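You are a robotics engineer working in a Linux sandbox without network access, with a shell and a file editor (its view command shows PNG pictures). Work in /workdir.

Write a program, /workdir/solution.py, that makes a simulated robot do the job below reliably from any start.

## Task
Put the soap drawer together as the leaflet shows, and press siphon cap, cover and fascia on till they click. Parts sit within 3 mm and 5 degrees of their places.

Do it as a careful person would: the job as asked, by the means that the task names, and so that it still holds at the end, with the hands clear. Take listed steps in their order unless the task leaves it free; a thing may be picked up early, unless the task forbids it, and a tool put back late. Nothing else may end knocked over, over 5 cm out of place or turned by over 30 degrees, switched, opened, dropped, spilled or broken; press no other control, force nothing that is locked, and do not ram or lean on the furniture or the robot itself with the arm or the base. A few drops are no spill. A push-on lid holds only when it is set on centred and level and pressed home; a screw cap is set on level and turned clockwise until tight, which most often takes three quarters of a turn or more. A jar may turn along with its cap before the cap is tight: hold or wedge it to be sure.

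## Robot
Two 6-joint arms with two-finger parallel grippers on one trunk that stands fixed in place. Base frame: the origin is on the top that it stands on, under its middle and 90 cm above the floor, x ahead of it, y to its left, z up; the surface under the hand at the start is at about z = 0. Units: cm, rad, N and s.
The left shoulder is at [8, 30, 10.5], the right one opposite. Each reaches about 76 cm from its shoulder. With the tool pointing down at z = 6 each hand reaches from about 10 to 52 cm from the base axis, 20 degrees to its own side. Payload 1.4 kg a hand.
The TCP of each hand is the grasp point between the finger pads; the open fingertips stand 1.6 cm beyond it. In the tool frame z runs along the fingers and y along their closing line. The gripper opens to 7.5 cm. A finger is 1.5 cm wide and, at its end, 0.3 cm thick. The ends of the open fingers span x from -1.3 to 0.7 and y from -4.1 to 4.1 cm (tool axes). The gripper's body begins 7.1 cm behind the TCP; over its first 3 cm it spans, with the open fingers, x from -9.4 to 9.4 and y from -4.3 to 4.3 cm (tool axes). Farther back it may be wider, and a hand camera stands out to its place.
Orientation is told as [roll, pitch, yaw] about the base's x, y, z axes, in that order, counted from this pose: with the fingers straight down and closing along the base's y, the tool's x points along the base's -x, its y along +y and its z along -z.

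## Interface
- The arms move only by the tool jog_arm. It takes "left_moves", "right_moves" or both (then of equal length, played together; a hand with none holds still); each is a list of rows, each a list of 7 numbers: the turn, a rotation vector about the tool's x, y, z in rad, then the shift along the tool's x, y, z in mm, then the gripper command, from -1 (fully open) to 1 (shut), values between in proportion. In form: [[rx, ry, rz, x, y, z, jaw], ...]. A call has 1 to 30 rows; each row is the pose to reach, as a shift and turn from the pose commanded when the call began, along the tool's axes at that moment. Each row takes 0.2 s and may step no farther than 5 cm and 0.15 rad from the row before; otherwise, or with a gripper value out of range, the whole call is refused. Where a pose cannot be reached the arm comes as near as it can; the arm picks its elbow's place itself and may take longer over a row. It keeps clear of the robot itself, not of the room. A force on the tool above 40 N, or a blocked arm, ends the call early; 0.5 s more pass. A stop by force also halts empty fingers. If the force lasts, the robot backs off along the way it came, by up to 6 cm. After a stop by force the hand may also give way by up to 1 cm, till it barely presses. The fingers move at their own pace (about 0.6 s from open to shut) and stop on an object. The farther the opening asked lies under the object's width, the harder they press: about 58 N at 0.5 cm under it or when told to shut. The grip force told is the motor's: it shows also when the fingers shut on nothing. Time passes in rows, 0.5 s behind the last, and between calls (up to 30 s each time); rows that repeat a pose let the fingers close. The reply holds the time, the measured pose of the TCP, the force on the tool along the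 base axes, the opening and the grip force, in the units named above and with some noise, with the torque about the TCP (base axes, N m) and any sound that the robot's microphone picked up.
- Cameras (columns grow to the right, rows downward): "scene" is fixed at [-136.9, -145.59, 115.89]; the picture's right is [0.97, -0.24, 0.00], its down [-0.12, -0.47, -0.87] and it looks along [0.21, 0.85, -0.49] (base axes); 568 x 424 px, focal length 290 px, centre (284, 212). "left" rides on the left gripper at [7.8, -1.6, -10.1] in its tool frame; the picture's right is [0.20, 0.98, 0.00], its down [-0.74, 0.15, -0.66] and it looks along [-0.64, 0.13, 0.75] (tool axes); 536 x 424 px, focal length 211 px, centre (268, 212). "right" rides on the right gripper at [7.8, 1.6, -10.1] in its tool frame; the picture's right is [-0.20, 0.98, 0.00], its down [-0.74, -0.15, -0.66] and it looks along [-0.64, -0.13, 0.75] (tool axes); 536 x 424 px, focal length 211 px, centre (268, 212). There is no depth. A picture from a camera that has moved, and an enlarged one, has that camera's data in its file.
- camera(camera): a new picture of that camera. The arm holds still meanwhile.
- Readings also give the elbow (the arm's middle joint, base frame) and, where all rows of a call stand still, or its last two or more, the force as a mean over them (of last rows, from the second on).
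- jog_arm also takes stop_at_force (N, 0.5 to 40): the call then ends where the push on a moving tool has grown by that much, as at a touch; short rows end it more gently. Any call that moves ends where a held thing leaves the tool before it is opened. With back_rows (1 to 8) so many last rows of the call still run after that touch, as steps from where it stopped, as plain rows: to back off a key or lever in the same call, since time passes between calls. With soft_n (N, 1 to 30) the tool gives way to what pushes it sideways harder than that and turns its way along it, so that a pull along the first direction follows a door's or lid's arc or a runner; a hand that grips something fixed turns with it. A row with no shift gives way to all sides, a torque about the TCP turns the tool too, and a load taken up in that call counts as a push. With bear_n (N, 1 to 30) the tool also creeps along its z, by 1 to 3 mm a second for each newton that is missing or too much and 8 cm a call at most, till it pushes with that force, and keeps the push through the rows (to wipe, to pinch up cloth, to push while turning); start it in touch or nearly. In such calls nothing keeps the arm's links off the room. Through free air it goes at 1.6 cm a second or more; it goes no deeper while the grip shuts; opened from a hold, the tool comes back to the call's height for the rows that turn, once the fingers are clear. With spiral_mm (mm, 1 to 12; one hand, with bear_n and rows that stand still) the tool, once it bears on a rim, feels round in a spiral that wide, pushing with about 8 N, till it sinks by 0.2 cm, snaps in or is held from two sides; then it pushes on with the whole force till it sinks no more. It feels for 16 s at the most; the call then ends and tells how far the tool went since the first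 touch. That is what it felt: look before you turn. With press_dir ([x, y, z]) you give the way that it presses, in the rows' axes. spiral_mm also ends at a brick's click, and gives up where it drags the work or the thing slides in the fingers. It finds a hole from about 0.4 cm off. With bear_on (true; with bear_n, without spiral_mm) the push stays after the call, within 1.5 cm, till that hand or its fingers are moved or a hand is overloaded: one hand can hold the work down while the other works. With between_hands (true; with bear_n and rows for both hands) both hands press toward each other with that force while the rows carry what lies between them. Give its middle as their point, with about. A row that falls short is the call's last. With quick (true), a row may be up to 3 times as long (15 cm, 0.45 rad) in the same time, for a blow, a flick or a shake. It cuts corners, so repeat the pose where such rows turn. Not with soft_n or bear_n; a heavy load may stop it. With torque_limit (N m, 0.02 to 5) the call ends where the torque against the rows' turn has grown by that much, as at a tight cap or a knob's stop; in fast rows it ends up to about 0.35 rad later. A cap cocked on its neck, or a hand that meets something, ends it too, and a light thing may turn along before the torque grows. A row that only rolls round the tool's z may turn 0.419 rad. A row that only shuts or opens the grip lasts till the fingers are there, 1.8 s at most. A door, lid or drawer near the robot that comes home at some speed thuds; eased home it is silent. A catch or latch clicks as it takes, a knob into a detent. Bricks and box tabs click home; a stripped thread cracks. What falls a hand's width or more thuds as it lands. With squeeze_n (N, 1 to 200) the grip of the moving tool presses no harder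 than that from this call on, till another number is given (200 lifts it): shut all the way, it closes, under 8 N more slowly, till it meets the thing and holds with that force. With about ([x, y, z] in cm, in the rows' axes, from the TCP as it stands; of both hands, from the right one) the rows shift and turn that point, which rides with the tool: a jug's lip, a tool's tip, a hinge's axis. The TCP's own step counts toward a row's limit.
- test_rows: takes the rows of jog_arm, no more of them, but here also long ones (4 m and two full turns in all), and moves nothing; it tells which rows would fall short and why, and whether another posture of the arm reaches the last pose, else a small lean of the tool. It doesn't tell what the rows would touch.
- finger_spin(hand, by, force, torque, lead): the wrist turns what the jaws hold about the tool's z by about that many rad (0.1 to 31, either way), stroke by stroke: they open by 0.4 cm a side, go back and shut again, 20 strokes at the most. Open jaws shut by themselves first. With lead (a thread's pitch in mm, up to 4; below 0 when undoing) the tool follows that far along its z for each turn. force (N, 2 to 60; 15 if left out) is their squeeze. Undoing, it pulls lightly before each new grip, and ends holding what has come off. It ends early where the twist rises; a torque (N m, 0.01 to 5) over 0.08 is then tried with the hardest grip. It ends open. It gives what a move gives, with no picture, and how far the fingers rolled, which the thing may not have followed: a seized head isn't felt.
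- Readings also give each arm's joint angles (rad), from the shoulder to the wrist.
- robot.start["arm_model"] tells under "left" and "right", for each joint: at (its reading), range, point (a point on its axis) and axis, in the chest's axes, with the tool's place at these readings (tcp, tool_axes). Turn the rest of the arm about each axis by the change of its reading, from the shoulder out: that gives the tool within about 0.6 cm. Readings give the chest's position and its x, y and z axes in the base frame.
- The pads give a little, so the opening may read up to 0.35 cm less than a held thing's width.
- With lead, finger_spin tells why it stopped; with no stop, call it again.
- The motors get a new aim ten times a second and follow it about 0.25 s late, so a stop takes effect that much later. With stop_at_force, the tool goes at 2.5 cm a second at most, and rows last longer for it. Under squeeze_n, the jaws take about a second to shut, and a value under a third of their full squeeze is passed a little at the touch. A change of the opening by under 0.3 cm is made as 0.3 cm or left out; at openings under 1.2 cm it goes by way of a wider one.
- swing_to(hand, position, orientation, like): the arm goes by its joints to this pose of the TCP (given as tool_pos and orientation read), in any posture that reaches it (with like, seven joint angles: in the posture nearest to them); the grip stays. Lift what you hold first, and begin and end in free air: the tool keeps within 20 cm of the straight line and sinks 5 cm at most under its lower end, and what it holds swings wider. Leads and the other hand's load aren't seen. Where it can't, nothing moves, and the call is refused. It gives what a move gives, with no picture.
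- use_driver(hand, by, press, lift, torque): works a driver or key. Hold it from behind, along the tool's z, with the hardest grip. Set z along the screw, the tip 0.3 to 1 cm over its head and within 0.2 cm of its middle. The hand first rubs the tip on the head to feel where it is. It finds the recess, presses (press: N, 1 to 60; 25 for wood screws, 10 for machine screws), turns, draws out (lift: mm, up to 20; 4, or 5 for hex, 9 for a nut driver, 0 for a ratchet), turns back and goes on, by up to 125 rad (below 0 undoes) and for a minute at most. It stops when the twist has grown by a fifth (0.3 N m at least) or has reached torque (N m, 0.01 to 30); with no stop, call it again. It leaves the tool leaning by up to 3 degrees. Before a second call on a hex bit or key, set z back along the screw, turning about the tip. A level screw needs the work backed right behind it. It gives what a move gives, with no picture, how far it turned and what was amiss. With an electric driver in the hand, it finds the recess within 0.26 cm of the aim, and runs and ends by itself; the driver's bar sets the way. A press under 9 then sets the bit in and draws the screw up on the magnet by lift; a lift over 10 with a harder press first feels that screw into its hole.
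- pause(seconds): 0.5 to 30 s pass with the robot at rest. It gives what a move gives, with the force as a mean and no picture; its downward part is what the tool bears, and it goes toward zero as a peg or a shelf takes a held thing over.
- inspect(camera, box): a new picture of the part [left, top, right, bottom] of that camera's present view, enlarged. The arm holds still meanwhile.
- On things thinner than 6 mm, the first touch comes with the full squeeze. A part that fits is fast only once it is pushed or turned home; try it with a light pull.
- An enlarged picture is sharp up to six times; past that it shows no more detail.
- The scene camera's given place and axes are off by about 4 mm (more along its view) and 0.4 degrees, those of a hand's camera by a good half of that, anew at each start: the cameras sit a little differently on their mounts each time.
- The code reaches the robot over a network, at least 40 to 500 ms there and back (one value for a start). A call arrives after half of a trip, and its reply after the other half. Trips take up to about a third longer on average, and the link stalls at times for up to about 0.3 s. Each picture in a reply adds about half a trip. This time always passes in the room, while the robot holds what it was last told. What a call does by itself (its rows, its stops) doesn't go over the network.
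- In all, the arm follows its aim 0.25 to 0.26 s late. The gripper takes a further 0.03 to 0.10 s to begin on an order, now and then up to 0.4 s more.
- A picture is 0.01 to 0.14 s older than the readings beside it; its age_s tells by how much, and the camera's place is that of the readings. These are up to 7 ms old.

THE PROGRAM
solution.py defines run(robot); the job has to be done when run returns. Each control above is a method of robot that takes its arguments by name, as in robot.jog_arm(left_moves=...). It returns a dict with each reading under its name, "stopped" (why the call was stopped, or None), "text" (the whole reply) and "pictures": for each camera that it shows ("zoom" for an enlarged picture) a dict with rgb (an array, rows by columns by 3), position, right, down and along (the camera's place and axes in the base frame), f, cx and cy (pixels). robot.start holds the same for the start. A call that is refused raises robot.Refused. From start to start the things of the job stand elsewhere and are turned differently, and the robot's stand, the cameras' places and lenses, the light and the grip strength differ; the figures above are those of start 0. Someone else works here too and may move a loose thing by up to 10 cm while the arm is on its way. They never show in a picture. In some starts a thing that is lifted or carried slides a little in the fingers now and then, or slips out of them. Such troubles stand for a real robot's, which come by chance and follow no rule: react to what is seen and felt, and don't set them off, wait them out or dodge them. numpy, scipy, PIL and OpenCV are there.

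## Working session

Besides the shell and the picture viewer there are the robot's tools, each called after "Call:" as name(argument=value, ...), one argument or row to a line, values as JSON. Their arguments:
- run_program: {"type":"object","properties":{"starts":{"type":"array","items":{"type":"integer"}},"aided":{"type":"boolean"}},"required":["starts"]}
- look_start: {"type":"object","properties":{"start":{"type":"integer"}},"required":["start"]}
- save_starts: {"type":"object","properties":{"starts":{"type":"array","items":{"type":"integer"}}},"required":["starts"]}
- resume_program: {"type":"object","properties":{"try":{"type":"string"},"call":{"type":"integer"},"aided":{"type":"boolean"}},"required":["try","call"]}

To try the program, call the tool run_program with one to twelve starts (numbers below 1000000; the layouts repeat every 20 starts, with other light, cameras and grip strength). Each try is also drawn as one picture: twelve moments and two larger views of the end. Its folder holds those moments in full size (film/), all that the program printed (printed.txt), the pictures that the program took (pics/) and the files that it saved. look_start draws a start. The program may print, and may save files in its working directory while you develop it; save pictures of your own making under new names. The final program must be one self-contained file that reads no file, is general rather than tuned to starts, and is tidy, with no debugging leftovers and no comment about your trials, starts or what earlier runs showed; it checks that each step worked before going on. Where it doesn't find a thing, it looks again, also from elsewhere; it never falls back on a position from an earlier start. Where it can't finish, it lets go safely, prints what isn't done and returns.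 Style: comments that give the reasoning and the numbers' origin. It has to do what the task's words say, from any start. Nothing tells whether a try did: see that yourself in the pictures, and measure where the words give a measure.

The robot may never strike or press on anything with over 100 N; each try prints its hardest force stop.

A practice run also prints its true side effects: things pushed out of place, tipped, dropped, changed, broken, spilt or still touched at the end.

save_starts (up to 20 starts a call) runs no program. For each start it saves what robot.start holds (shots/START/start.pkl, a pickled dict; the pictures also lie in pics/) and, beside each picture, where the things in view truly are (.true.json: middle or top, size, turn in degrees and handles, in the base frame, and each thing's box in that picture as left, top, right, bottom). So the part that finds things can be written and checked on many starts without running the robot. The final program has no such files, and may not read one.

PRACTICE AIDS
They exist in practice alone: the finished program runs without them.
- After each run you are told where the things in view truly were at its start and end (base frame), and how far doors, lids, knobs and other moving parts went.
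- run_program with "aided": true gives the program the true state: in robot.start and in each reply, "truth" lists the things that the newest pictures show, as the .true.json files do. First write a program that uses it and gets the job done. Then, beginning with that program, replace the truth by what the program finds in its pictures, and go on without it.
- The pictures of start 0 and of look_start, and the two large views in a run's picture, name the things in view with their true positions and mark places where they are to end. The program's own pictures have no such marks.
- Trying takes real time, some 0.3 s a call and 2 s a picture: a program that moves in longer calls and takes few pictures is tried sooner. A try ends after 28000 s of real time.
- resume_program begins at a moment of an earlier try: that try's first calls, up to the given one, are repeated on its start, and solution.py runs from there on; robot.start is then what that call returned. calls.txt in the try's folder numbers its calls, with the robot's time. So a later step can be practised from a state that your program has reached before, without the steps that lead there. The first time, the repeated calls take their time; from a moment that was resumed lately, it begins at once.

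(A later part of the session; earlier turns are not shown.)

```bash
cd /workdir && ls && wc -l src/*.py tools/*.py && cat build.sh && cat src/g_job.py
```

```text
__pycache__
build.sh
pics
runs
shots
solution.py
src
start0
tools
view
    59 src/a_head.py
   124 src/b_shape.py
    54 src/c_parts.py
   199 src/d_vision.py
   201 src/e_hand.py
   203 src/f_job.py
   374 src/g_job.py
    31 tools/base.py
    50 tools/cal2.py
    72 tools/dev_tail.py
    25 tools/exp1.py
    30 tools/exp2.py
    23 tools/exp_head.py
    30 tools/feeltest.py
    12 tools/fingcal.py
    17 tools/fingcal2.py
    97 tools/geo.py
    21 tools/kin1.py
    44 tools/kin2.py
    14 tools/kin3.py
    18 tools/leaf.py
    14 tools/mont.py
    17 tools/moves.py
    38 tools/partcal.py
    47 tools/partcal2.py
    58 tools/partcal3.py
    53 tools/partcal4.py
    39 tools/plantest.py
    21 tools/reach.py
    26 tools/refit.py
    25 tools/seattest.py
    13 tools/show.py
    25 tools/slides.py
    26 tools/steady.py
    21 tools/tri.py
    32 tools/tubcal.py
    22 tools/tubcal2.py
    55 tools/tubfind.py
    22 tools/tubshare.py
    54 tools/v.py
  2306 total
#!/bin/bash
# usage: build.sh [experiment.py] ; final: build.sh final
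cd /workdir
if [ "$1" = final ]; then cat src/[a-z]_*.py > solution.py
else cat src/[a-z]_*.py $1 tools/dev_tail.py > solution.py; fi
python3 -m py_compile solution.py
# ---------------------------------------------------------------------------------- the job

TIP = (0.14, 0, 1.6)  # the middle of the shut fingertips' end, in the tool's frame
CLEAR = 2.6  # kept around a carried part: it may slide down in the fingers by 2 cm, and the arm sags


def grasp_of(part, yaw, pitch):
    """The tool's pose in the part's frame, with the lowest corner of the fingertips at the grip's height."""
    tool = pointing((0, 0, 0), yaw, pitch)
    pad = apply(tool, (-0.05, 0, 1.1))
    lowest = apply(tool, [(-0.42, 0, 1.6), (0.7, 0, 1.6)])[:, 2].min()
    tool[:3, 3] = part.grip - (pad[0], pad[1], lowest)
    return tool


@functools.lru_cache
def grasps(part):
    """The ways to hold a part, the best first. The cap is held aslant, so that the fingers fit its cell."""
    if part is CAP:
        return [grasp_of(part, 0.0, pitch) for pitch in (-0.2, -0.35, -0.5)]
    return [grasp_of(part, yaw, pitch) for pitch in (0.0, -0.15, 0.15, -0.3, 0.3, -0.45, 0.45) for yaw in (-np.pi / 2, np.pi / 2)]


def reaches(hand, at, grasp, lift, spare=0.07):
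    """Whether the hand gets to a part at that pose, and lift cm over it, with its joints spare rad from their ends."""
    return all(hand.solve(raised(at, up) @ grasp)[1] > spare for up in (lift, 0))


class Job(Scene):
    def __init__(self, robot):
        super().__init__(robot)
        self.clicked = set()

    # -- planning

    def takes(self, hand, part, at, grasp):
        """Whether the hand can take the part up or set it down there."""
        # A hand that leans far is kept to the middle of the board: tall things stand around it.
        if grasp[2, 2] > -0.97 and apart(at, self.where[TUB]) > 25:
            return False
        return (reaches(hand, at, grasp, 2.5)
                and self.room(apply(at @ grasp, fingers(round(part.width + 3.0, 1)).skin), part) > 0.3)

    def fitting(self, part):
        """The (hand, grasp) pairs that can put the part in, the best first."""
        place = self.where[TUB] @ part.place
        for lift in (0.6, -2.0):  # failing all else, the part enters with the lean that the wrist has up there
            ways = [(hand, grasp) for grasp in grasps(part) for hand in self.hands if reaches(hand, place, grasp, part.edges[0] + lift)]
            if ways:
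                return ways
        raise Trouble(f"no hand gets to the {part.name}'s place")

    def stopover(self, part, start, first, last):
        """A bare spot where one of the first (hand, grasp) pairs can set the part down and one of the last take it."""
        place = self.where[TUB] @ part.place
        spots = sorted(self.spots(part), key=lambda spot: apart(spot[0], start) + apart(spot[0], place) - 2 * min(spot[1], 7))
        for taker in last:
            for at, _ in spots:
                if self.takes(taker[0], part, at, taker[1]):
                    for hand, grasp in first:
                        if self.takes(hand, part, at, grasp):
                            return hand, grasp, at
        return None

    def plan(self, part):
        """A hand, a grasp, and where to set the part down for a new grip (None: it can go straight in)."""
        last = self.fitting(part)
        start = self.where[part]
        if part is CAP:  # it is round, so it counts as turned whichever way suits the hands
            starts = [pose(start[:3, 3], (0, 0, turn)) for turn in (0, -0.5, 0.5, -1, 1, -1.5, 1.5, -2, 2)]
            start = self.where[part] = next((at for at in starts if any(self.takes(h, part, at, g) for h, g in last)), starts[0])
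        for hand, grasp in last:
            if self.takes(hand, part, start, grasp):
                return hand, grasp, None
        first = [(hand, grasp) for grasp in grasps(part) for hand in self.hands if self.takes(hand, part, start, grasp)]
        if first:
            for _ in itertools.chain([None], self.overviews()):
                found = self.stopover(part, start, first, last)
                if found:
                    return found
        raise Trouble(f"no grasp takes the {part.name} to its place")

    # -- handling

    def pick(self, hand, part, grasp):
        hand.grip(part.width + 3.0)
        planned = self.where[part]
        hover = planned @ grasp
        self.travel(hand, raised(hover, max(4.0, 11.0 - hover[2, 3])))
        for height in (2.6, 0.6, 0.0, None):
            at = self.see(hand, part)
            if at is None or apart(at, planned) > 2.5 or part is not CAP and abs(yaw_of(inv(planned) @ at)) > 0.15:
                raise Trouble(f"the {part.name} is not where it was")
            turn = (planned if part is CAP else self.where[part])[:3, :3]
            at = pose(apply(at, part.grip) - turn @ part.grip, turn)
            if height is not None:
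                hand.move(raised(at, height) @ grasp, pace=1.0)
        hand.grip(0)
        if not max(part.width - 0.45, 0.15) < hand.read("opening") < part.width + 0.3:  # the pads give up to 0.35 cm
            hand.grip(part.width + 3.0)
            raise Trouble(f"the fingers missed the {part.name}")
        held = inv(hand.tool()) @ at
        # The pads centre and square the part.
        across = held[:3, :3] @ ((0, 1, 0) if part is CAP else (1, 0, 0))
        square = pose(turn=np.cross(across, (0, np.sign(across[1]), 0)))[:3, :3] @ held[:3, :3]
        hand.part, hand.held = part, pose(apply(held, part.grip) * (1, 0, 1) - square @ part.grip, square)
        hand.taken = hand.held
        del self.where[part]
        self.lost.add(part)  # until it is seen again after the hand has let go of it
        hand.move(raised(hand.tool(), 2.4), pace=0.7)
        self.feel(hand)

    def feel(self, hand):
        """See where the part is in the hand now. Returns the enlarged picture that tells it."""
        part, guess = hand.part, inv(hand.mount) @ hand.taken
        picture = hand.look(apply(guess, part.shape.corners), 1.0)
        # One camera tells distance poorly, so the grip counts as unchanged unless the picture speaks against it.
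        steady = [0.06] * 3 + [0.015, 0.015, 0.001 if part is CAP else 0.015]
        best = self.match(hand, part, [picture], guess, steady, 0.3, about=part.grip)
        if best[1] < 0.75:
            # It may have slid between the pads, sideways or down, by nearly the depth of the grip.
            along, depth = np.array((1, 0, 0) if part is CAP else (0, 1, 0)), min(part.shape.high[2] - part.grip[2], 2.6)
            slid = [0.3, 0.06, 0.3, 0.015, 0.03, 0.001] if part is CAP else [0.08, 0.4, 0.4, 0.03, 0.015, 0.015]
            starts = [guess @ pose(depth * (side * along - (0, 0, down)))
                      for side in (0, -0.3, 0.3, -0.6, 0.6) for down in (0, 0.3, 0.6, 0.9)]
            other = max((self.match(hand, part, [picture], seen, slid, 0.6, about=part.grip) for seen in starts), key=merit)
            if other[1] > 0.55 and merit(other) > 1.4 * merit(best):
                best, hand.taken = other, hand.mount @ other[0]
        hand.held = hand.mount @ best[0]
        return picture

    def carry(self, hand, goal):
        """Take the held part to goal (its own pose): over everything on the way, but no higher, lest it fall."""
        here, grasp = hand.tool() @ hand.held, inv(hand.held)
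        load = np.r_[fingers(round(hand.part.width, 1)).skin, apply(hand.held, hand.part.shape.skin)]
        turn = turn_of(goal @ inv(here))
        count = int(max(apart(goal, here) / 1.5, np.linalg.norm(turn) / 0.15, 2))
        way = [pose(here[:3, 3] + share * (goal - here)[:3, 3], pose(turn=share * turn)[:3, :3] @ here[:3, :3])
               for share in np.linspace(0, 1, count + 1)]
        heights = []
        for at in way:
            at[2, 3] = max(min(here[2, 3], goal[2, 3]), BOARD + 2.4)  # the parts' holders are 1.2 cm high
            while at[2, 3] < 13 and self.room(apply(hand.forward(hand.leaned(at @ grasp) + hand.offsets), load)) < CLEAR:
                at[2, 3] += 0.5
            heights.append(at[2, 3])
        for k, at in enumerate(way):
            at[2, 3] = max(heights[max(k - 2, 0):k + 3])
        if hand.move(*(at @ grasp for at in (*way, goal)), pace=1.6)["stopped"]:
            raise Trouble(f"the {hand.part.name} met something on its way")

    def let_go(self, hand, gap):
        """Open by gap cm, the first bit slowly so that a thin part can settle, and draw the fingers off."""
        part, hand.part = hand.part, None
        at = hand.tool() @ hand.held
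        for opening in (0.4, gap):
            hand.grip(part.width + opening)
        hand.move(raised(hand.tool(), 4.0), pace=1.0)
        return at

    def set_down(self, hand, spot):
        part = hand.part
        self.carry(hand, raised(spot, 2.4))
        self.feel(hand)
        hand.move(raised(spot, 1.2) @ inv(hand.held), pace=0.5)
        hand.move(raised(spot, -2.5) @ inv(hand.held), pace=0.25, stop_at_force=5)
        self.note(part, self.let_go(hand, 2.0))

    # -- putting in

    def offset(self, hand, within=np.inf):
        """The pose of the held part's place, and the part's pose in it, as seen in the same pictures."""
        tub = self.see(hand, TUB, pictures=[self.feel(hand), hand.look()])
        part = hand.tool() @ hand.held
        if tub is None or apart(tub @ hand.part.place, part) > within:
            raise Moved("the tub is not where it was")
        return tub @ hand.part.place, inv(tub @ hand.part.place) @ part

    def approach(self, hand):
        """Bring the held part over its place; returns the place's pose."""
        part, near = hand.part, False
        place = self.where[TUB] @ part.place
        for _ in range(5):
            if not reaches(hand, place, inv(hand.held), part.edges[0] - 2.0, spare=0.02):
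                raise Trouble(f"the {part.name} needs a new grip to reach its place")
            if near:
                return place
            self.carry(hand, raised(place, RIM + CLEAR - part.place[2, 3]))
            place, off = self.offset(hand)
            near = np.linalg.norm(off[:2, 3]) < 2.5 and abs(yaw_of(off)) < 0.15
        raise Trouble(f"the {part.name} does not get to its place")

    def lower(self, hand, place, aim):
        """Guide the held part down into its place, aim cm beside it; returns how high it comes to rest."""
        part = hand.part

        def steer(height, square=False, **options):
            """Small turns only make the wrist stick and slip, so the part is squared only when it is askew."""
            now = hand.tool() @ hand.held
            goal = place @ pose((*aim, height))
            if square or np.linalg.norm(turn_of(inv(goal) @ now)) > 0.025:
                now = hand.forward(hand.leaned(goal @ inv(hand.held)) + hand.offsets) @ hand.held
            return hand.move(pose(goal[:3, 3], now[:3, :3]) @ inv(hand.held), pace=0.3, **options)

        for height in (1.4, 0.9):
            steer(part.edges[0] + height, square=True)
            place, off = self.offset(hand, 3)
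        for edge in part.edges:
            for _ in range(5):
                steer(edge + 0.4)
                place, off = self.offset(hand, 3)
                if np.linalg.norm(off[:2, 3] - aim) < 0.08:
                    break
            # The joints stick and slip by a millimetre or two in a long move, so the edge is passed in short ones.
            for depth in (-0.1, 0.15, 0.4):
                steer(edge - depth)
            place, off = self.offset(hand, 3)
            if off[2, 3] > edge - 0.1:
                break
        for _ in range(8):
            before = off[2, 3]
            stopped = steer(before - 1.8, stop_at_force=8)["stopped"]
            place, off = self.offset(hand, 3)
            if before - off[2, 3] < 0.2 or stopped and off[2, 3] < 0.45:
                break
        return off[2, 3]

    def regain(self, hand):
        """Lift the held part clear and look for the tub, which may have been moved to where the hand hides it."""
        hand.move(raised(hand.tool(), max(BOARD + RIM + 3 - (hand.tool() @ hand.held)[2, 3], 0)), pace=0.5)
        here, back = hand.tool() @ hand.held, -unit(hand.eye()[:3, 2] * (1, 1, 0))
        for turn in (0, 1.3, -1.3):
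            self.carry(hand, pose(8 * apply(pose(turn=(0, 0, turn)), back)) @ here)
            if self.search(hand, TUB, LEVEL) is not None:
                return
        raise Trouble("the tub is not to be seen")

    def install(self, hand):
        """Put the held part in. One that rests on an edge is lifted and tried again a little to the side."""
        part, snaps = hand.part, hand.snaps
        for aim in ((0, 0), (0, 0), (-0.15, 0), (0.15, 0), (0, 0.15), (0, -0.15)):
            try:
                height = self.lower(hand, self.approach(hand), aim)
            except Moved:
                self.regain(hand)
                continue
            if height < max(0.55, part.edges[-1] - 1.5) or part.button and hand.snaps > snaps:
                break
            hand.move(raised(hand.tool(), max(part.edges[0] + 1.8 - height, 0)), pace=0.5)
        else:
            raise Trouble(f"the {part.name} does not go in")
        self.let_go(hand, 0.6 if part is CAP else 1.5)
        if hand.snaps > snaps:
            self.clicked.add(part)
        if not self.seated(hand, part):
            raise Trouble(f"the {part.name} is not seen in its place")

    def seated(self, hand, part):
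        """Whether the hand sees the part in its place; if so, it counts as part of the tub from now on."""
        self.where[part] = self.where[TUB] @ part.place  # there it would hide some of the tub
        tub = self.see(hand, TUB)
        del self.where[part]
        if tub is None:
            return False
        guess = inv(hand.eye()) @ tub @ part.place
        picture = hand.look(apply(guess, part.shape.corners), 1.0)
        spread = [0.15, 0.15, 0.3, 0.03, 0.03, 0.03]
        seen, share, _ = max((self.match(hand, part, [picture], guess @ pose((0, 0, up)), spread, 0.6) for up in (0, 0.7, 1.4)), key=merit)
        off = inv(guess) @ seen
        if share < 0.3 or np.linalg.norm(off[:2, 3]) > 0.6 or off[2, 3] > (2.0 if part.button else 0.6):
            return False
        self.home[part] = part.place @ pose((*off[:2, 3], 0), (0, 0, yaw_of(off)))
        self.lost.discard(part)
        return True

    def press(self, part):
        """Press the part with the shut fingertips till it clicks. In the grip it would bind."""
        def over(tub, turn, height):
            return pose(apply(tub @ part.place, part.button) + (0, 0, height) - turn @ TIP, turn)

        tub = self.where[TUB]
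        ways = [(hand, over(tub, (tub @ grasp)[:3, :3], 3.0)) for hand, grasp in self.fitting(part)]
        hand, target = min(ways, key=lambda way: np.linalg.norm(twist(inv(way[0].tool()) @ way[1]) * np.repeat([1, 8], 3)))
        hand.grip(0)
        self.travel(hand, target)
        for height in (2.0, 1.2):
            tub = self.see(hand, TUB)
            if tub is None or apart(over(tub, target[:3, :3], 0), target) > 2.5:
                raise Trouble("the tub is not where it was")
            hand.move(over(tub, hand.tool()[:3, :3], height), pace=0.6)
        snaps = hand.snaps
        # The arm gives about 1 cm for 7 N, so a press aims far down; a light touch first tells that the part is there.
        if hand.move(raised(hand.tool(), -2.6), pace=0.25, stop_at_force=4)["stopped"]:
            for force in (18, 26, 33):
                if hand.snaps == snaps:
                    hand.move(raised(hand.tool(), -7.0), pace=0.35, stop_at_force=force)
        hand.move(raised(hand.tool(), 5.0), pace=1.0)
        if hand.snaps == snaps:
            raise Trouble(f"the {part.name} did not click")
        self.clicked.add(part)

    # -- the whole

    def done(self, part):
        return part in self.home and (part in self.clicked or not part.button)

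    def step(self, part):
        """The next thing that the part needs, going by what is known now."""
        if TUB in self.lost:
            self.survey([TUB])
        elif part in self.lost:
            self.find(part)
        elif part in self.home:
            self.press(part)
        else:
            hand, grasp, spot = self.plan(part)
            self.pick(hand, part, grasp)
            if spot is None:
                self.install(hand)
            else:
                self.set_down(hand, spot)

    def find(self, part):
        """Look for a part that is lost: first where it belongs, then all around."""
        if part not in self.where:
            hand, grasp = self.fitting(part)[0]
            self.travel(hand, raised(self.where[TUB] @ part.place @ grasp, 4.0))
            if self.seated(hand, part):
                return
        self.survey([part])
        if part in self.lost:
            raise Trouble(f"the {part.name} is nowhere to be seen")

    def free_hands(self):
        """Set down whatever a hand still holds, on the nearest bare spot."""
        for hand in self.hands:
            if hand.part:
                part, here, grasp = hand.part, hand.tool() @ hand.held, inv(hand.held)
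                spots = sorted(self.spots(part), key=lambda spot: apart(spot[0], here) - 2 * min(spot[1], 7))
                spot = next((at for at, _ in spots if self.takes(hand, part, at, grasp)), None)
                if spot is None:
                    raise Trouble(f"there is no room to set the {part.name} down")
                self.set_down(hand, spot)

    def assemble(self, part):
        for _ in range(12):
            try:
                self.free_hands()
                self.step(part)
            except Trouble as trouble:
                print(f"Mishap: {trouble}.")
            if self.done(part):
                return
        raise Trouble(f"the {part.name} can't be fitted")


def run(robot):
    job = Job(robot)
    try:
        for hand in job.hands:  # straight back first: the hands start close beside other things
            hand.move(pointing((min(hand.tool()[0, 3], 26), hand.tool()[1, 3], 15)))
        for hand in job.hands:
            job.calibrate(hand)
        job.survey(PARTS)
        for part in PARTS:
            job.assemble(part)
    except Trouble as trouble:
        print(f"Stopped: {trouble}.")
    for last in (job.free_hands, job.make_way):
        try:
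            last()
        except Trouble as trouble:
            print(f"Mishap: {trouble}.")
    left = [part.name for part in PARTS if not job.done(part)]
    print("Not done: " + ", ".join(left) + "." if left else "The drawer is together; cap, cover and fascia have clicked.")
```

```bash
cd /workdir && cat src/f_job.py src/e_hand.py
```

```text
# ---------------------------------------------------------------------------------- the scene

# How well a pose is known before a picture is fitted: deviations along and about the thing's axes.
RESTING = [2.0, 2.0, 0.15, 0.015, 0.015, 0.3]  # a part on the board; calibration leaves about a degree
LEVEL = [2.0, 2.0, 0.4, 0.025, 0.025, 0.3]  # the tub's outline tells more than the calibration does
UNSURE = [3.0, 3.0, 2.0, 0.08, 0.08, 0.3]  # the same before calibration
TRAVEL = 14.0  # at this height the fingertips pass 3 cm over the finished drawer
CELL = 0.3  # of the map of bare board
GROUND = np.stack(np.mgrid[0:60:CELL, -50:70:CELL, BOARD:BOARD + 1], axis=-1)[:, :, 0]


def pointing(point, yaw=0.0, pitch=0.0):
    """Tool pose: fingers down, turned by yaw; a pitch below 0 points them away from the camera."""
    return pose(point, Rotation.from_euler("yz", (pitch, yaw)).as_matrix() @ DOWN)


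def apart(a, b):
    """The level distance between two poses."""
    return np.linalg.norm((a - b)[:2, 3])


class Scene:
    """What is known of where things are, and the looking that it takes."""

    def __init__(self, robot):
        readings = dict(robot.start)
        self.hands = [Hand(robot, side, readings) for side in ("left", "right")]
        self.where = {}  # last seen poses of the tub and the loose parts
        self.home = {}  # poses, in the tub, of the parts that are in place
        self.lost = set(PARTS)  # what has to be looked for
        self.bare = np.zeros(GROUND.shape[:2], bool)

    def things(self, *skip):
        inside = {part: self.where[TUB] @ at for part, at in self.home.items()} if TUB in self.where else {}
        return {thing: at for thing, at in {**self.where, **inside}.items() if thing not in skip}

    def room(self, points, *skip):
        """The least gap between these points and the known things."""
        return min((thing.shape.gap(apply(inv(at), points)) for thing, at in self.things(*skip).items()), default=np.inf)

    # -- finding a thing from where a hand stands

    def hiding(self, hand, *skip):
        """(shape, pose in the hand's camera) of all that may hide something."""
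        others = [hand.gripper()] + [(thing.shape, inv(hand.eye()) @ at) for thing, at in self.things(*skip).items()]
        if hand.part and hand.part not in skip:
            others.append((hand.part.shape, inv(hand.mount) @ hand.held))
        return others

    def match(self, hand, thing, pictures, seen, spread, slack, **options):
        """Fit a thing to a hand's pictures; the tub counts with the parts that are in it."""
        members = thing.alone + (list(self.home.items()) if thing is TUB else [])
        return fit(pictures, members, seen, spread, slack, self.hiding(hand, *dict(members)), **options)

    def note(self, thing, at):
        self.where[thing] = upright(at)
        self.lost.discard(thing)
        return at

    def track(self, hand, thing, spread, pictures=None):
        """The thing's pose, if it is about where it was; else None."""
        eye = hand.eye()
        guess = inv(eye) @ self.where[thing]
        pictures = pictures or [hand.look(apply(guess, thing.shape.corners), 1.2)]
        best = (guess, 0, 0)
        for slack in (0.7, 2.0):  # the two hands' frames differ by about a centimetre
            best = max(best, self.match(hand, thing, pictures, guess, spread, slack), key=merit)
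            if best[1] > 0.7:
                break
        # Deep shade can hide two edges in three; a fit that is one lane of the tub off can meet nearly half.
        if best[1] < (0.25 if apart(eye @ best[0], self.where[thing]) < 0.4 else 0.55) or best[2] < 40:
            return None
        return self.note(thing, eye @ best[0])

    def search(self, hand, thing, spread, picture=None):
        """The thing's pose, if it is anywhere in view; else None."""
        picture, eye = picture or hand.look(), hand.eye()
        if thing is TUB:
            guesses = tub_guesses(picture, eye, np.radians([-6, -3, 0, 3, 6]) if spread is UNSURE else [0])
        else:
            guesses = part_guesses(picture, eye, thing, self.hiding(hand, thing))
        fits = [self.match(hand, thing, [picture], seen, spread, 1.0) for seen in guesses]
        for seen, share, count in sorted(fits, key=merit, reverse=True)[:2]:
            least = 0.3 if thing in self.where and apart(eye @ seen, self.where[thing]) < 1.5 else 0.55
            if share > least - 0.1:
                picture = hand.look(apply(seen, thing.shape.corners), 0.8)
                seen, share, count = self.match(hand, thing, [picture], seen, spread, 0.5)
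                whole = len(thing.shape.outline(seen, picture, inner=thing is TUB)[0])
                if share > least and count > max(60, 0.3 * whole):
                    return self.note(thing, eye @ seen)
        self.lost.add(thing)
        return None

    def see(self, hand, thing, spread=None, pictures=None):
        spread = spread or (LEVEL if thing is TUB else RESTING)
        at = self.track(hand, thing, spread, pictures) if thing in self.where else None
        return self.search(hand, thing, spread) if at is None else at

    # -- getting about with an empty hand

    def travel(self, hand, target):
        """Up, across and down; the other hand gets out of the way first."""
        self.make_way(hand)
        self.cross(hand, target)

    def cross(self, hand, target):
        here = hand.tool()
        top = max(TRAVEL, min(here[2, 3], target[2, 3]))
        way = [raised(at, top - at[2, 3]) for at in (here, target) if at[2, 3] < top - 0.5 and apart(here, target) > 1]
        if hand.move(*way, target, pace=3.0)["stopped"]:
            raise Trouble(f"the {hand.side} hand met something on its way")

    def make_way(self, hand=None):
        """All hands but this one wait before their shoulders, 26 cm or more to the side of the tub."""
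        for other in self.hands:
            shoulder, tub = other.points[0, 1], self.where.get(TUB, np.eye(4))[1, 3]
            rest = pointing((26, max(shoulder, tub + 26 * np.sign(shoulder), key=abs), 15.5))
            if other is not hand and np.linalg.norm((other.tool() - rest)[:3, 3]) > 3:
                self.cross(other, rest)

    # -- looking around

    def lookouts(self, hand):
        """Poses from which a hand overlooks its side of the board."""
        inward = -np.sign(hand.points[0, 1])
        for azimuth, yaw in ((0.7, 0.2), (0.0, 0.0), (0.7, 0.9), (-0.6, -0.3), (1.0, 0.5), (0.2, 1.2), (0.2, -1.0)):
            point = hand.points[0, :2] + 21 * np.array([np.cos(azimuth), inward * np.sin(azimuth)])
            yield pointing((*point, 16.5), inward * yaw)

    def tub_views(self, hand):
        """Poses from which a hand sees the tub, in postures that differ as much as the arm allows."""
        inward = -np.sign(hand.points[0, 1])
        for near, far in (((33, 0.0, 14), (42, 1.0, 16)), ((30, 1.5, 15), (44, 0.5, 14)),
                          ((24, 1.2, 14), (39, 1.5, 14)), ((36, 0.8, 13), (31, 1.05, 16))):
            towards = self.where[TUB][:2, 3] - hand.points[0, :2]
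            reach, yaw, height = far if np.linalg.norm(towards) > 40 else near
            towards = unit(towards - 5 * np.array([np.cos(yaw), inward * np.sin(yaw)]))
            # The leaflet stands right behind the tub, so the hand goes no farther than the tub's middle.
            reach = min(reach, (self.where[TUB][0, 3] + 2 - hand.points[0, 0]) / towards[0])
            yield pointing((*(hand.points[0, :2] + reach * towards), height), inward * yaw)

    def calibrate(self, hand):
        """Find the tub, and look at it from several postures."""
        tips = hand.find_fingertips()
        for lookout in itertools.chain(self.tub_views(hand) if TUB in self.where else (), self.lookouts(hand)):
            self.travel(hand, lookout)
            tips = tips or hand.find_fingertips()
            tub = self.search(hand, TUB, UNSURE)
            if tub is not None:
                break
        else:
            raise Trouble("the tub is nowhere to be seen")
        groups = [[]]
        for turn in range(10):
            if tub is not None:
                view = (hand.joints(), hand.read_pose(), inv(hand.eye()) @ tub)
                groups[-1].append(view)
                if hand.calibrate(groups) > 8 and len(groups[-1]) > 1:  # the tub has been moved meanwhile
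                    groups.append([groups[-1].pop()])
                    hand.calibrate(groups)
                self.where[TUB] = upright(hand.eye() @ view[2])
            if sum(len(views) - 1 for views in groups) >= 4:
                break
            self.travel(hand, list(self.tub_views(hand))[turn % 4])
            tub = self.see(hand, TUB, UNSURE)

    def overviews(self):
        """Go from lookout to lookout; at each, note the bare board and yield the hand and its picture."""
        for lookouts in zip(*map(self.lookouts, self.hands)):
            for hand, lookout in zip(self.hands, lookouts):
                self.travel(hand, lookout)
                picture, points = hand.look(), apply(inv(hand.eye()), GROUND)
                green = cv2.remap(picture.cue("green"), np.float32(picture.project(points)), None, cv2.INTER_LINEAR) > 0.3
                # Views agree to about a centimetre, so 1.5 cm around anything else does not count as bare.
                self.bare |= cv2.erode(np.uint8(green & (np.linalg.norm(points, axis=2) < 45)),
                                       cv2.getStructuringElement(cv2.MORPH_ELLIPSE, (11, 11))) > 0
                yield hand, picture

    def survey(self, things):
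        """Look around until these things are found."""
        for hand, picture in self.overviews():
            for thing in things:
                if thing in self.lost:
                    self.search(hand, thing, LEVEL if thing is TUB else RESTING, picture)
            if self.lost.isdisjoint(things):
                return

    def spots(self, part):
        """Poses on bare board, well clear of the other things, where the part can be set down."""
        bare = self.bare.copy()
        if part in self.where:  # what the part hides now will be bare then
            own = apply(inv(self.where[part]), GROUND)[..., :2]
            bare |= ((own > part.shape.low[:2] - 3) & (own < part.shape.high[:2] + 3)).all(2)
        foot = np.mgrid[part.shape.low[0]:part.shape.high[0]:CELL, part.shape.low[1]:part.shape.high[1]:CELL, 0:1].reshape(3, -1).T
        tub = self.where[TUB]
        for x, y, turn in itertools.product(np.arange(14, tub[0, 3] + 4, 2), np.arange(-24, 54, 2), (0, -0.4, 0.4, -0.8, 0.8)):
            at = pose((x, y, BOARD), (0, 0, turn))
            cells = ((apply(at, foot) - GROUND[0, 0]) / CELL).round().astype(int)
            if bare[cells[:, 0], cells[:, 1]].all():
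                gap = self.room(apply(at, part.shape.skin), part)
                if gap > 2.2:
                    yield at, gap

# ---------------------------------------------------------------------------------- the arms

OPEN = 7.5
JOINTS = [0, 1, 3, 4, 5, 6]  # the third of the seven readings is no joint


class Trouble(Exception):
    """A step did not work out."""


class Moved(Trouble):
    """The tub is no longer where it was seen."""


class Hand:
    """One arm. Its poses are in the board's true frame: the readings, corrected by joint offsets."""

    def __init__(self, robot, side, readings):
        self.robot, self.side, self.readings = robot, side, readings
        model = robot.start["arm_model"][side]
        chest = pose(robot.start["chest position"], np.transpose(robot.start["chest axes"]))
        self.zero = np.array(model["at"])[JOINTS]
        self.limits = np.array(model["range"])[JOINTS]
        self.points = apply(chest, np.array(model["point"])[JOINTS])
        self.axes = unit(np.array(model["axis"])[JOINTS] @ chest[:3, :3].T)
        self.home = chest @ pose(model["tcp"], Rotation.from_matrix(np.transpose(model["tool_axes"])).as_matrix())
        camera = robot.start["pictures"][side]
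        axes = Rotation.from_matrix(np.transpose([camera[k] for k in ("right", "down", "along")])).as_matrix()
        self.mount = inv(self.read_pose()) @ pose(camera["position"], axes)  # the camera in the tool's frame
        self.gains = balance(camera)
        self.offsets = np.zeros(6)
        self.jaw = -1.0
        self.part = None  # what it holds
        self.taken = self.held = None  # that part's pose in the tool's frame: as gripped, and as last seen
        self.snaps = 0  # clicks heard

    # -- kinematics

    def read(self, name):
        return self.readings[f"{self.side}_{name}"]

    def read_pose(self):
        return pose(self.read("tool_pos"), Rotation.from_euler("xyz", self.read("orientation")).as_matrix() @ DOWN)

    def joints(self):
        return np.array(self.read("joint angles"))[JOINTS]

    def forward(self, joints, slope=False):
        chain, axes, points = np.eye(4), [], []
        for axis, point, angle in zip(self.axes, self.points, joints - self.zero):
            axes.append(chain[:3, :3] @ axis)
            points.append(chain[:3, :3] @ point + chain[:3, 3])
            link = pose(turn=axis * angle)
            link[:3, 3] = point - link[:3, :3] @ point
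            chain = chain @ link
        tool = chain @ self.home
        return (tool, np.c_[np.cross(axes, tool[:3, 3] - points), axes].T) if slope else tool

    def azimuth(self, point):
        return np.arctan2(*(point[:2] - self.points[0, :2])[::-1])

    def solve(self, target, joints=None):
        """Joint readings that put the tool at target, and the least room (rad) left to a joint's end."""
        if joints is None:  # elbow up, tool down, facing the target
            joints = np.array([self.azimuth(target[:3, 3]) * self.axes[0, 2], 0.4, 1.4, 1.3, 1.57, 0.0])
        scale = np.array([1, 1, 1, 20, 20, 20])  # a turn counts as a shift at 20 cm
        for _ in range(30):
            tool, slope = self.forward(joints + self.offsets, True)
            miss = scale * np.r_[target[:3, 3] - tool[:3, 3], turn_of(target @ inv(tool))]
            if np.abs(miss).max() < 0.003:
                joints[5] = (joints[5] + np.pi) % (2 * np.pi) - np.pi
                return joints, np.minimum(joints - self.limits[:, 0], self.limits[:, 1] - joints).min()
            slope = scale[:, None] * slope
            step = np.linalg.solve(slope.T @ slope + 0.3 * np.eye(6), slope.T @ miss)
            joints = joints + step * min(1, 0.5 / np.abs(step).max())
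        return joints, -1.0

    def leaned(self, target, joints=None):
        """Like solve; but where the wrist can't point down that high, the tool leans outward."""
        azimuth = self.azimuth(target[:3, 3])
        for lean in np.arange(0, 1.0, 0.04):
            turn = pose(turn=(lean * np.sin(azimuth), -lean * np.cos(azimuth), 0))[:3, :3]
            found, room = self.solve(pose(target[:3, 3], turn @ target[:3, :3]), None if joints is None else joints.copy())
            if room > -1 and self.limits[3, 1] - found[3] > 0.04:
                return np.clip(found, self.limits[:, 0] + 0.03, self.limits[:, 1] - 0.03)
        raise Trouble(f"the {self.side} hand can't reach {target[:3, 3].round()}")

    def tool(self, joints=None, read=None):
        """The tool's true pose. The read pose is finer than the joint readings, so it is kept as the base."""
        joints, read = (self.joints(), self.read_pose()) if joints is None else (joints, read)
        return self.forward(joints + self.offsets) @ inv(self.forward(joints)) @ read

    def eye(self):
        return self.tool() @ self.mount

    def gripper(self):
        """The gripper's shape and its pose in the camera."""
        return fingers(round(self.read("opening"), 1)), inv(self.mount)

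    # -- moving

    def call(self, control, **arguments):
        try:
            reply = getattr(self.robot, control)(**arguments)
        except self.robot.Refused as refusal:
            raise Trouble(f"{control} was refused: {refusal}") from None
        self.snaps += "snap" in str(reply.get("heard"))
        return reply

    def jog(self, rows, **options):
        reply = self.call("jog_arm", **{f"{self.side}_moves": [[float(v) for v in row] for row in rows]}, **options)
        self.readings.update(reply)
        if self.part and ("left the tool" in (reply["stopped"] or "") or self.read("opening") < 0.4 * self.part.width):
            part, self.part = self.part, None
            raise Trouble(f"the {part.name} slipped out of the {self.side} hand")
        return reply

    def follow(self, steps, **options):
        """Go through a list of joint readings, and let the arm settle at the last."""
        before = self.read_pose()
        steps = [self.forward(joints) for joints in steps]
        steps.append(steps[-1])
        for first in range(0, len(steps), 30):
            rows = [inv(before) @ step for step in steps[first:first + 30]]
            reply = self.jog([[*turn_of(row), *row[:3, 3] * 10, self.jaw] for row in rows], **options)
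            if reply["stopped"]:
                break
            before = before @ rows[-1]
        return reply

    def line(self, targets, pace=2.0):
        """Joint readings along straight lines through the targets, at most pace cm apart."""
        steps = [self.joints()]
        here = self.tool()
        for target in targets:
            start, end = steps[-1], self.leaned(target)
            count = max(np.linalg.norm(target[:3, 3] - here[:3, 3]) / pace, np.abs(end - start)[[0, 4, 5]].sum() / 0.11,
                        np.linalg.norm(turn_of(inv(here) @ self.forward(end + self.offsets))) / 0.11)
            for share in np.linspace(0, 1, int(count) + 2)[1:-1]:
                # The turn follows the joints, so that the wrist goes round the way it can.
                joints = start + share * (end - start)
                point = here[:3, 3] + share * (target[:3, 3] - here[:3, 3])
                steps.append(self.leaned(pose(point, self.forward(joints + self.offsets)[:3, :3]), joints))
            steps.append(end)
            here = self.forward(end + self.offsets)
        return steps[1:]

    def move(self, *targets, pace=2.0, **options):
        return self.follow(self.line(targets, pace), **options)

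    def grip(self, opening):
        self.jaw = float(np.clip(1 - 2 * opening / OPEN, -1, 1))
        return self.jog([[0, 0, 0, 0, 0, 0, self.jaw]] * 2)

    # -- seeing

    def look(self, points=None, margin=0.0):
        """A picture; enlarged so that it just holds these points (camera frame) and margin cm more."""
        if points is not None:
            camera = self.robot.start["pictures"][self.side]
            size = np.array(camera["rgb"].shape[1::-1])
            depth = np.maximum(points[:, 2:], 2)
            at = (camera["cx"], camera["cy"]) + camera["f"] * points[:, :2] / depth
            low = np.clip((at - margin * camera["f"] / depth).min(0), 0, size)
            high = np.clip((at + margin * camera["f"] / depth).max(0), 0, size)
            span = np.ceil(size * max(((high - low) / size).max(), 1 / 5.9))  # sharp up to six times
            if span[0] < 0.9 * size[0]:
                corner = np.clip((low + high - span) // 2, 0, size - span)
                reply = self.call("inspect", camera=self.side, box=[int(v) for v in (*corner, *(corner + span))])
                return Picture(reply["pictures"]["zoom"], self.gains)
        data = self.call("camera", camera=self.side)["pictures"][self.side]
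        if self.gains is None:
            self.gains = balance(data)
        return Picture(data, self.gains)

    def find_fingertips(self):
        """The camera sits a few millimetres off on its mount; the fingertips in its picture tell by how much."""
        tips, seen = Thing("fingertips", "black", fingers(self.read("opening"), whole=False).pieces), inv(self.mount)
        picture = self.look(apply(seen, [(0.7, y, z) for y in (-4.2, 4.2) for z in (0, 1.6)]), 0.8)
        seen, share, _ = fit([picture], tips.alone, seen, [0.5] * 3 + [1e-4] * 3, 0.6)
        if share > 0.35:  # a third of this outline is where the shape is cut off, and can't be met
            self.mount = inv(seen)
        return share > 0.35

    def calibrate(self, groups):
        """Joint offsets under which the tub stands level, and still within each group of views.

        A view is (joint readings, read tool pose, the tub's pose in the camera). Returns the worst miss.
        """
        def misses(x):
            self.offsets = x[:6]
            errors = [twist(inv(pose((*at[:2], BOARD), (0, 0, at[2]))) @ self.tool(joints, read) @ self.mount @ seen)
                      for at, views in zip(x[6:].reshape(-1, 3), groups) for joints, read, seen in views]
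            # Views agree to about 0.06 cm and 0.004 rad; the offsets are a few degrees.
            return np.r_[(np.array(errors) / ([0.06] * 3 + [0.004] * 3)).ravel(), x[:6] / 0.03]

        tubs = [self.tool(*views[0][:2]) @ self.mount @ views[0][2] for views in groups]
        result = least_squares(misses, np.r_[self.offsets, np.ravel([(*t[:2, 3], yaw_of(t)) for t in tubs])], x_scale="jac")
        return np.abs(misses(result.x)[:-6]).max()
```

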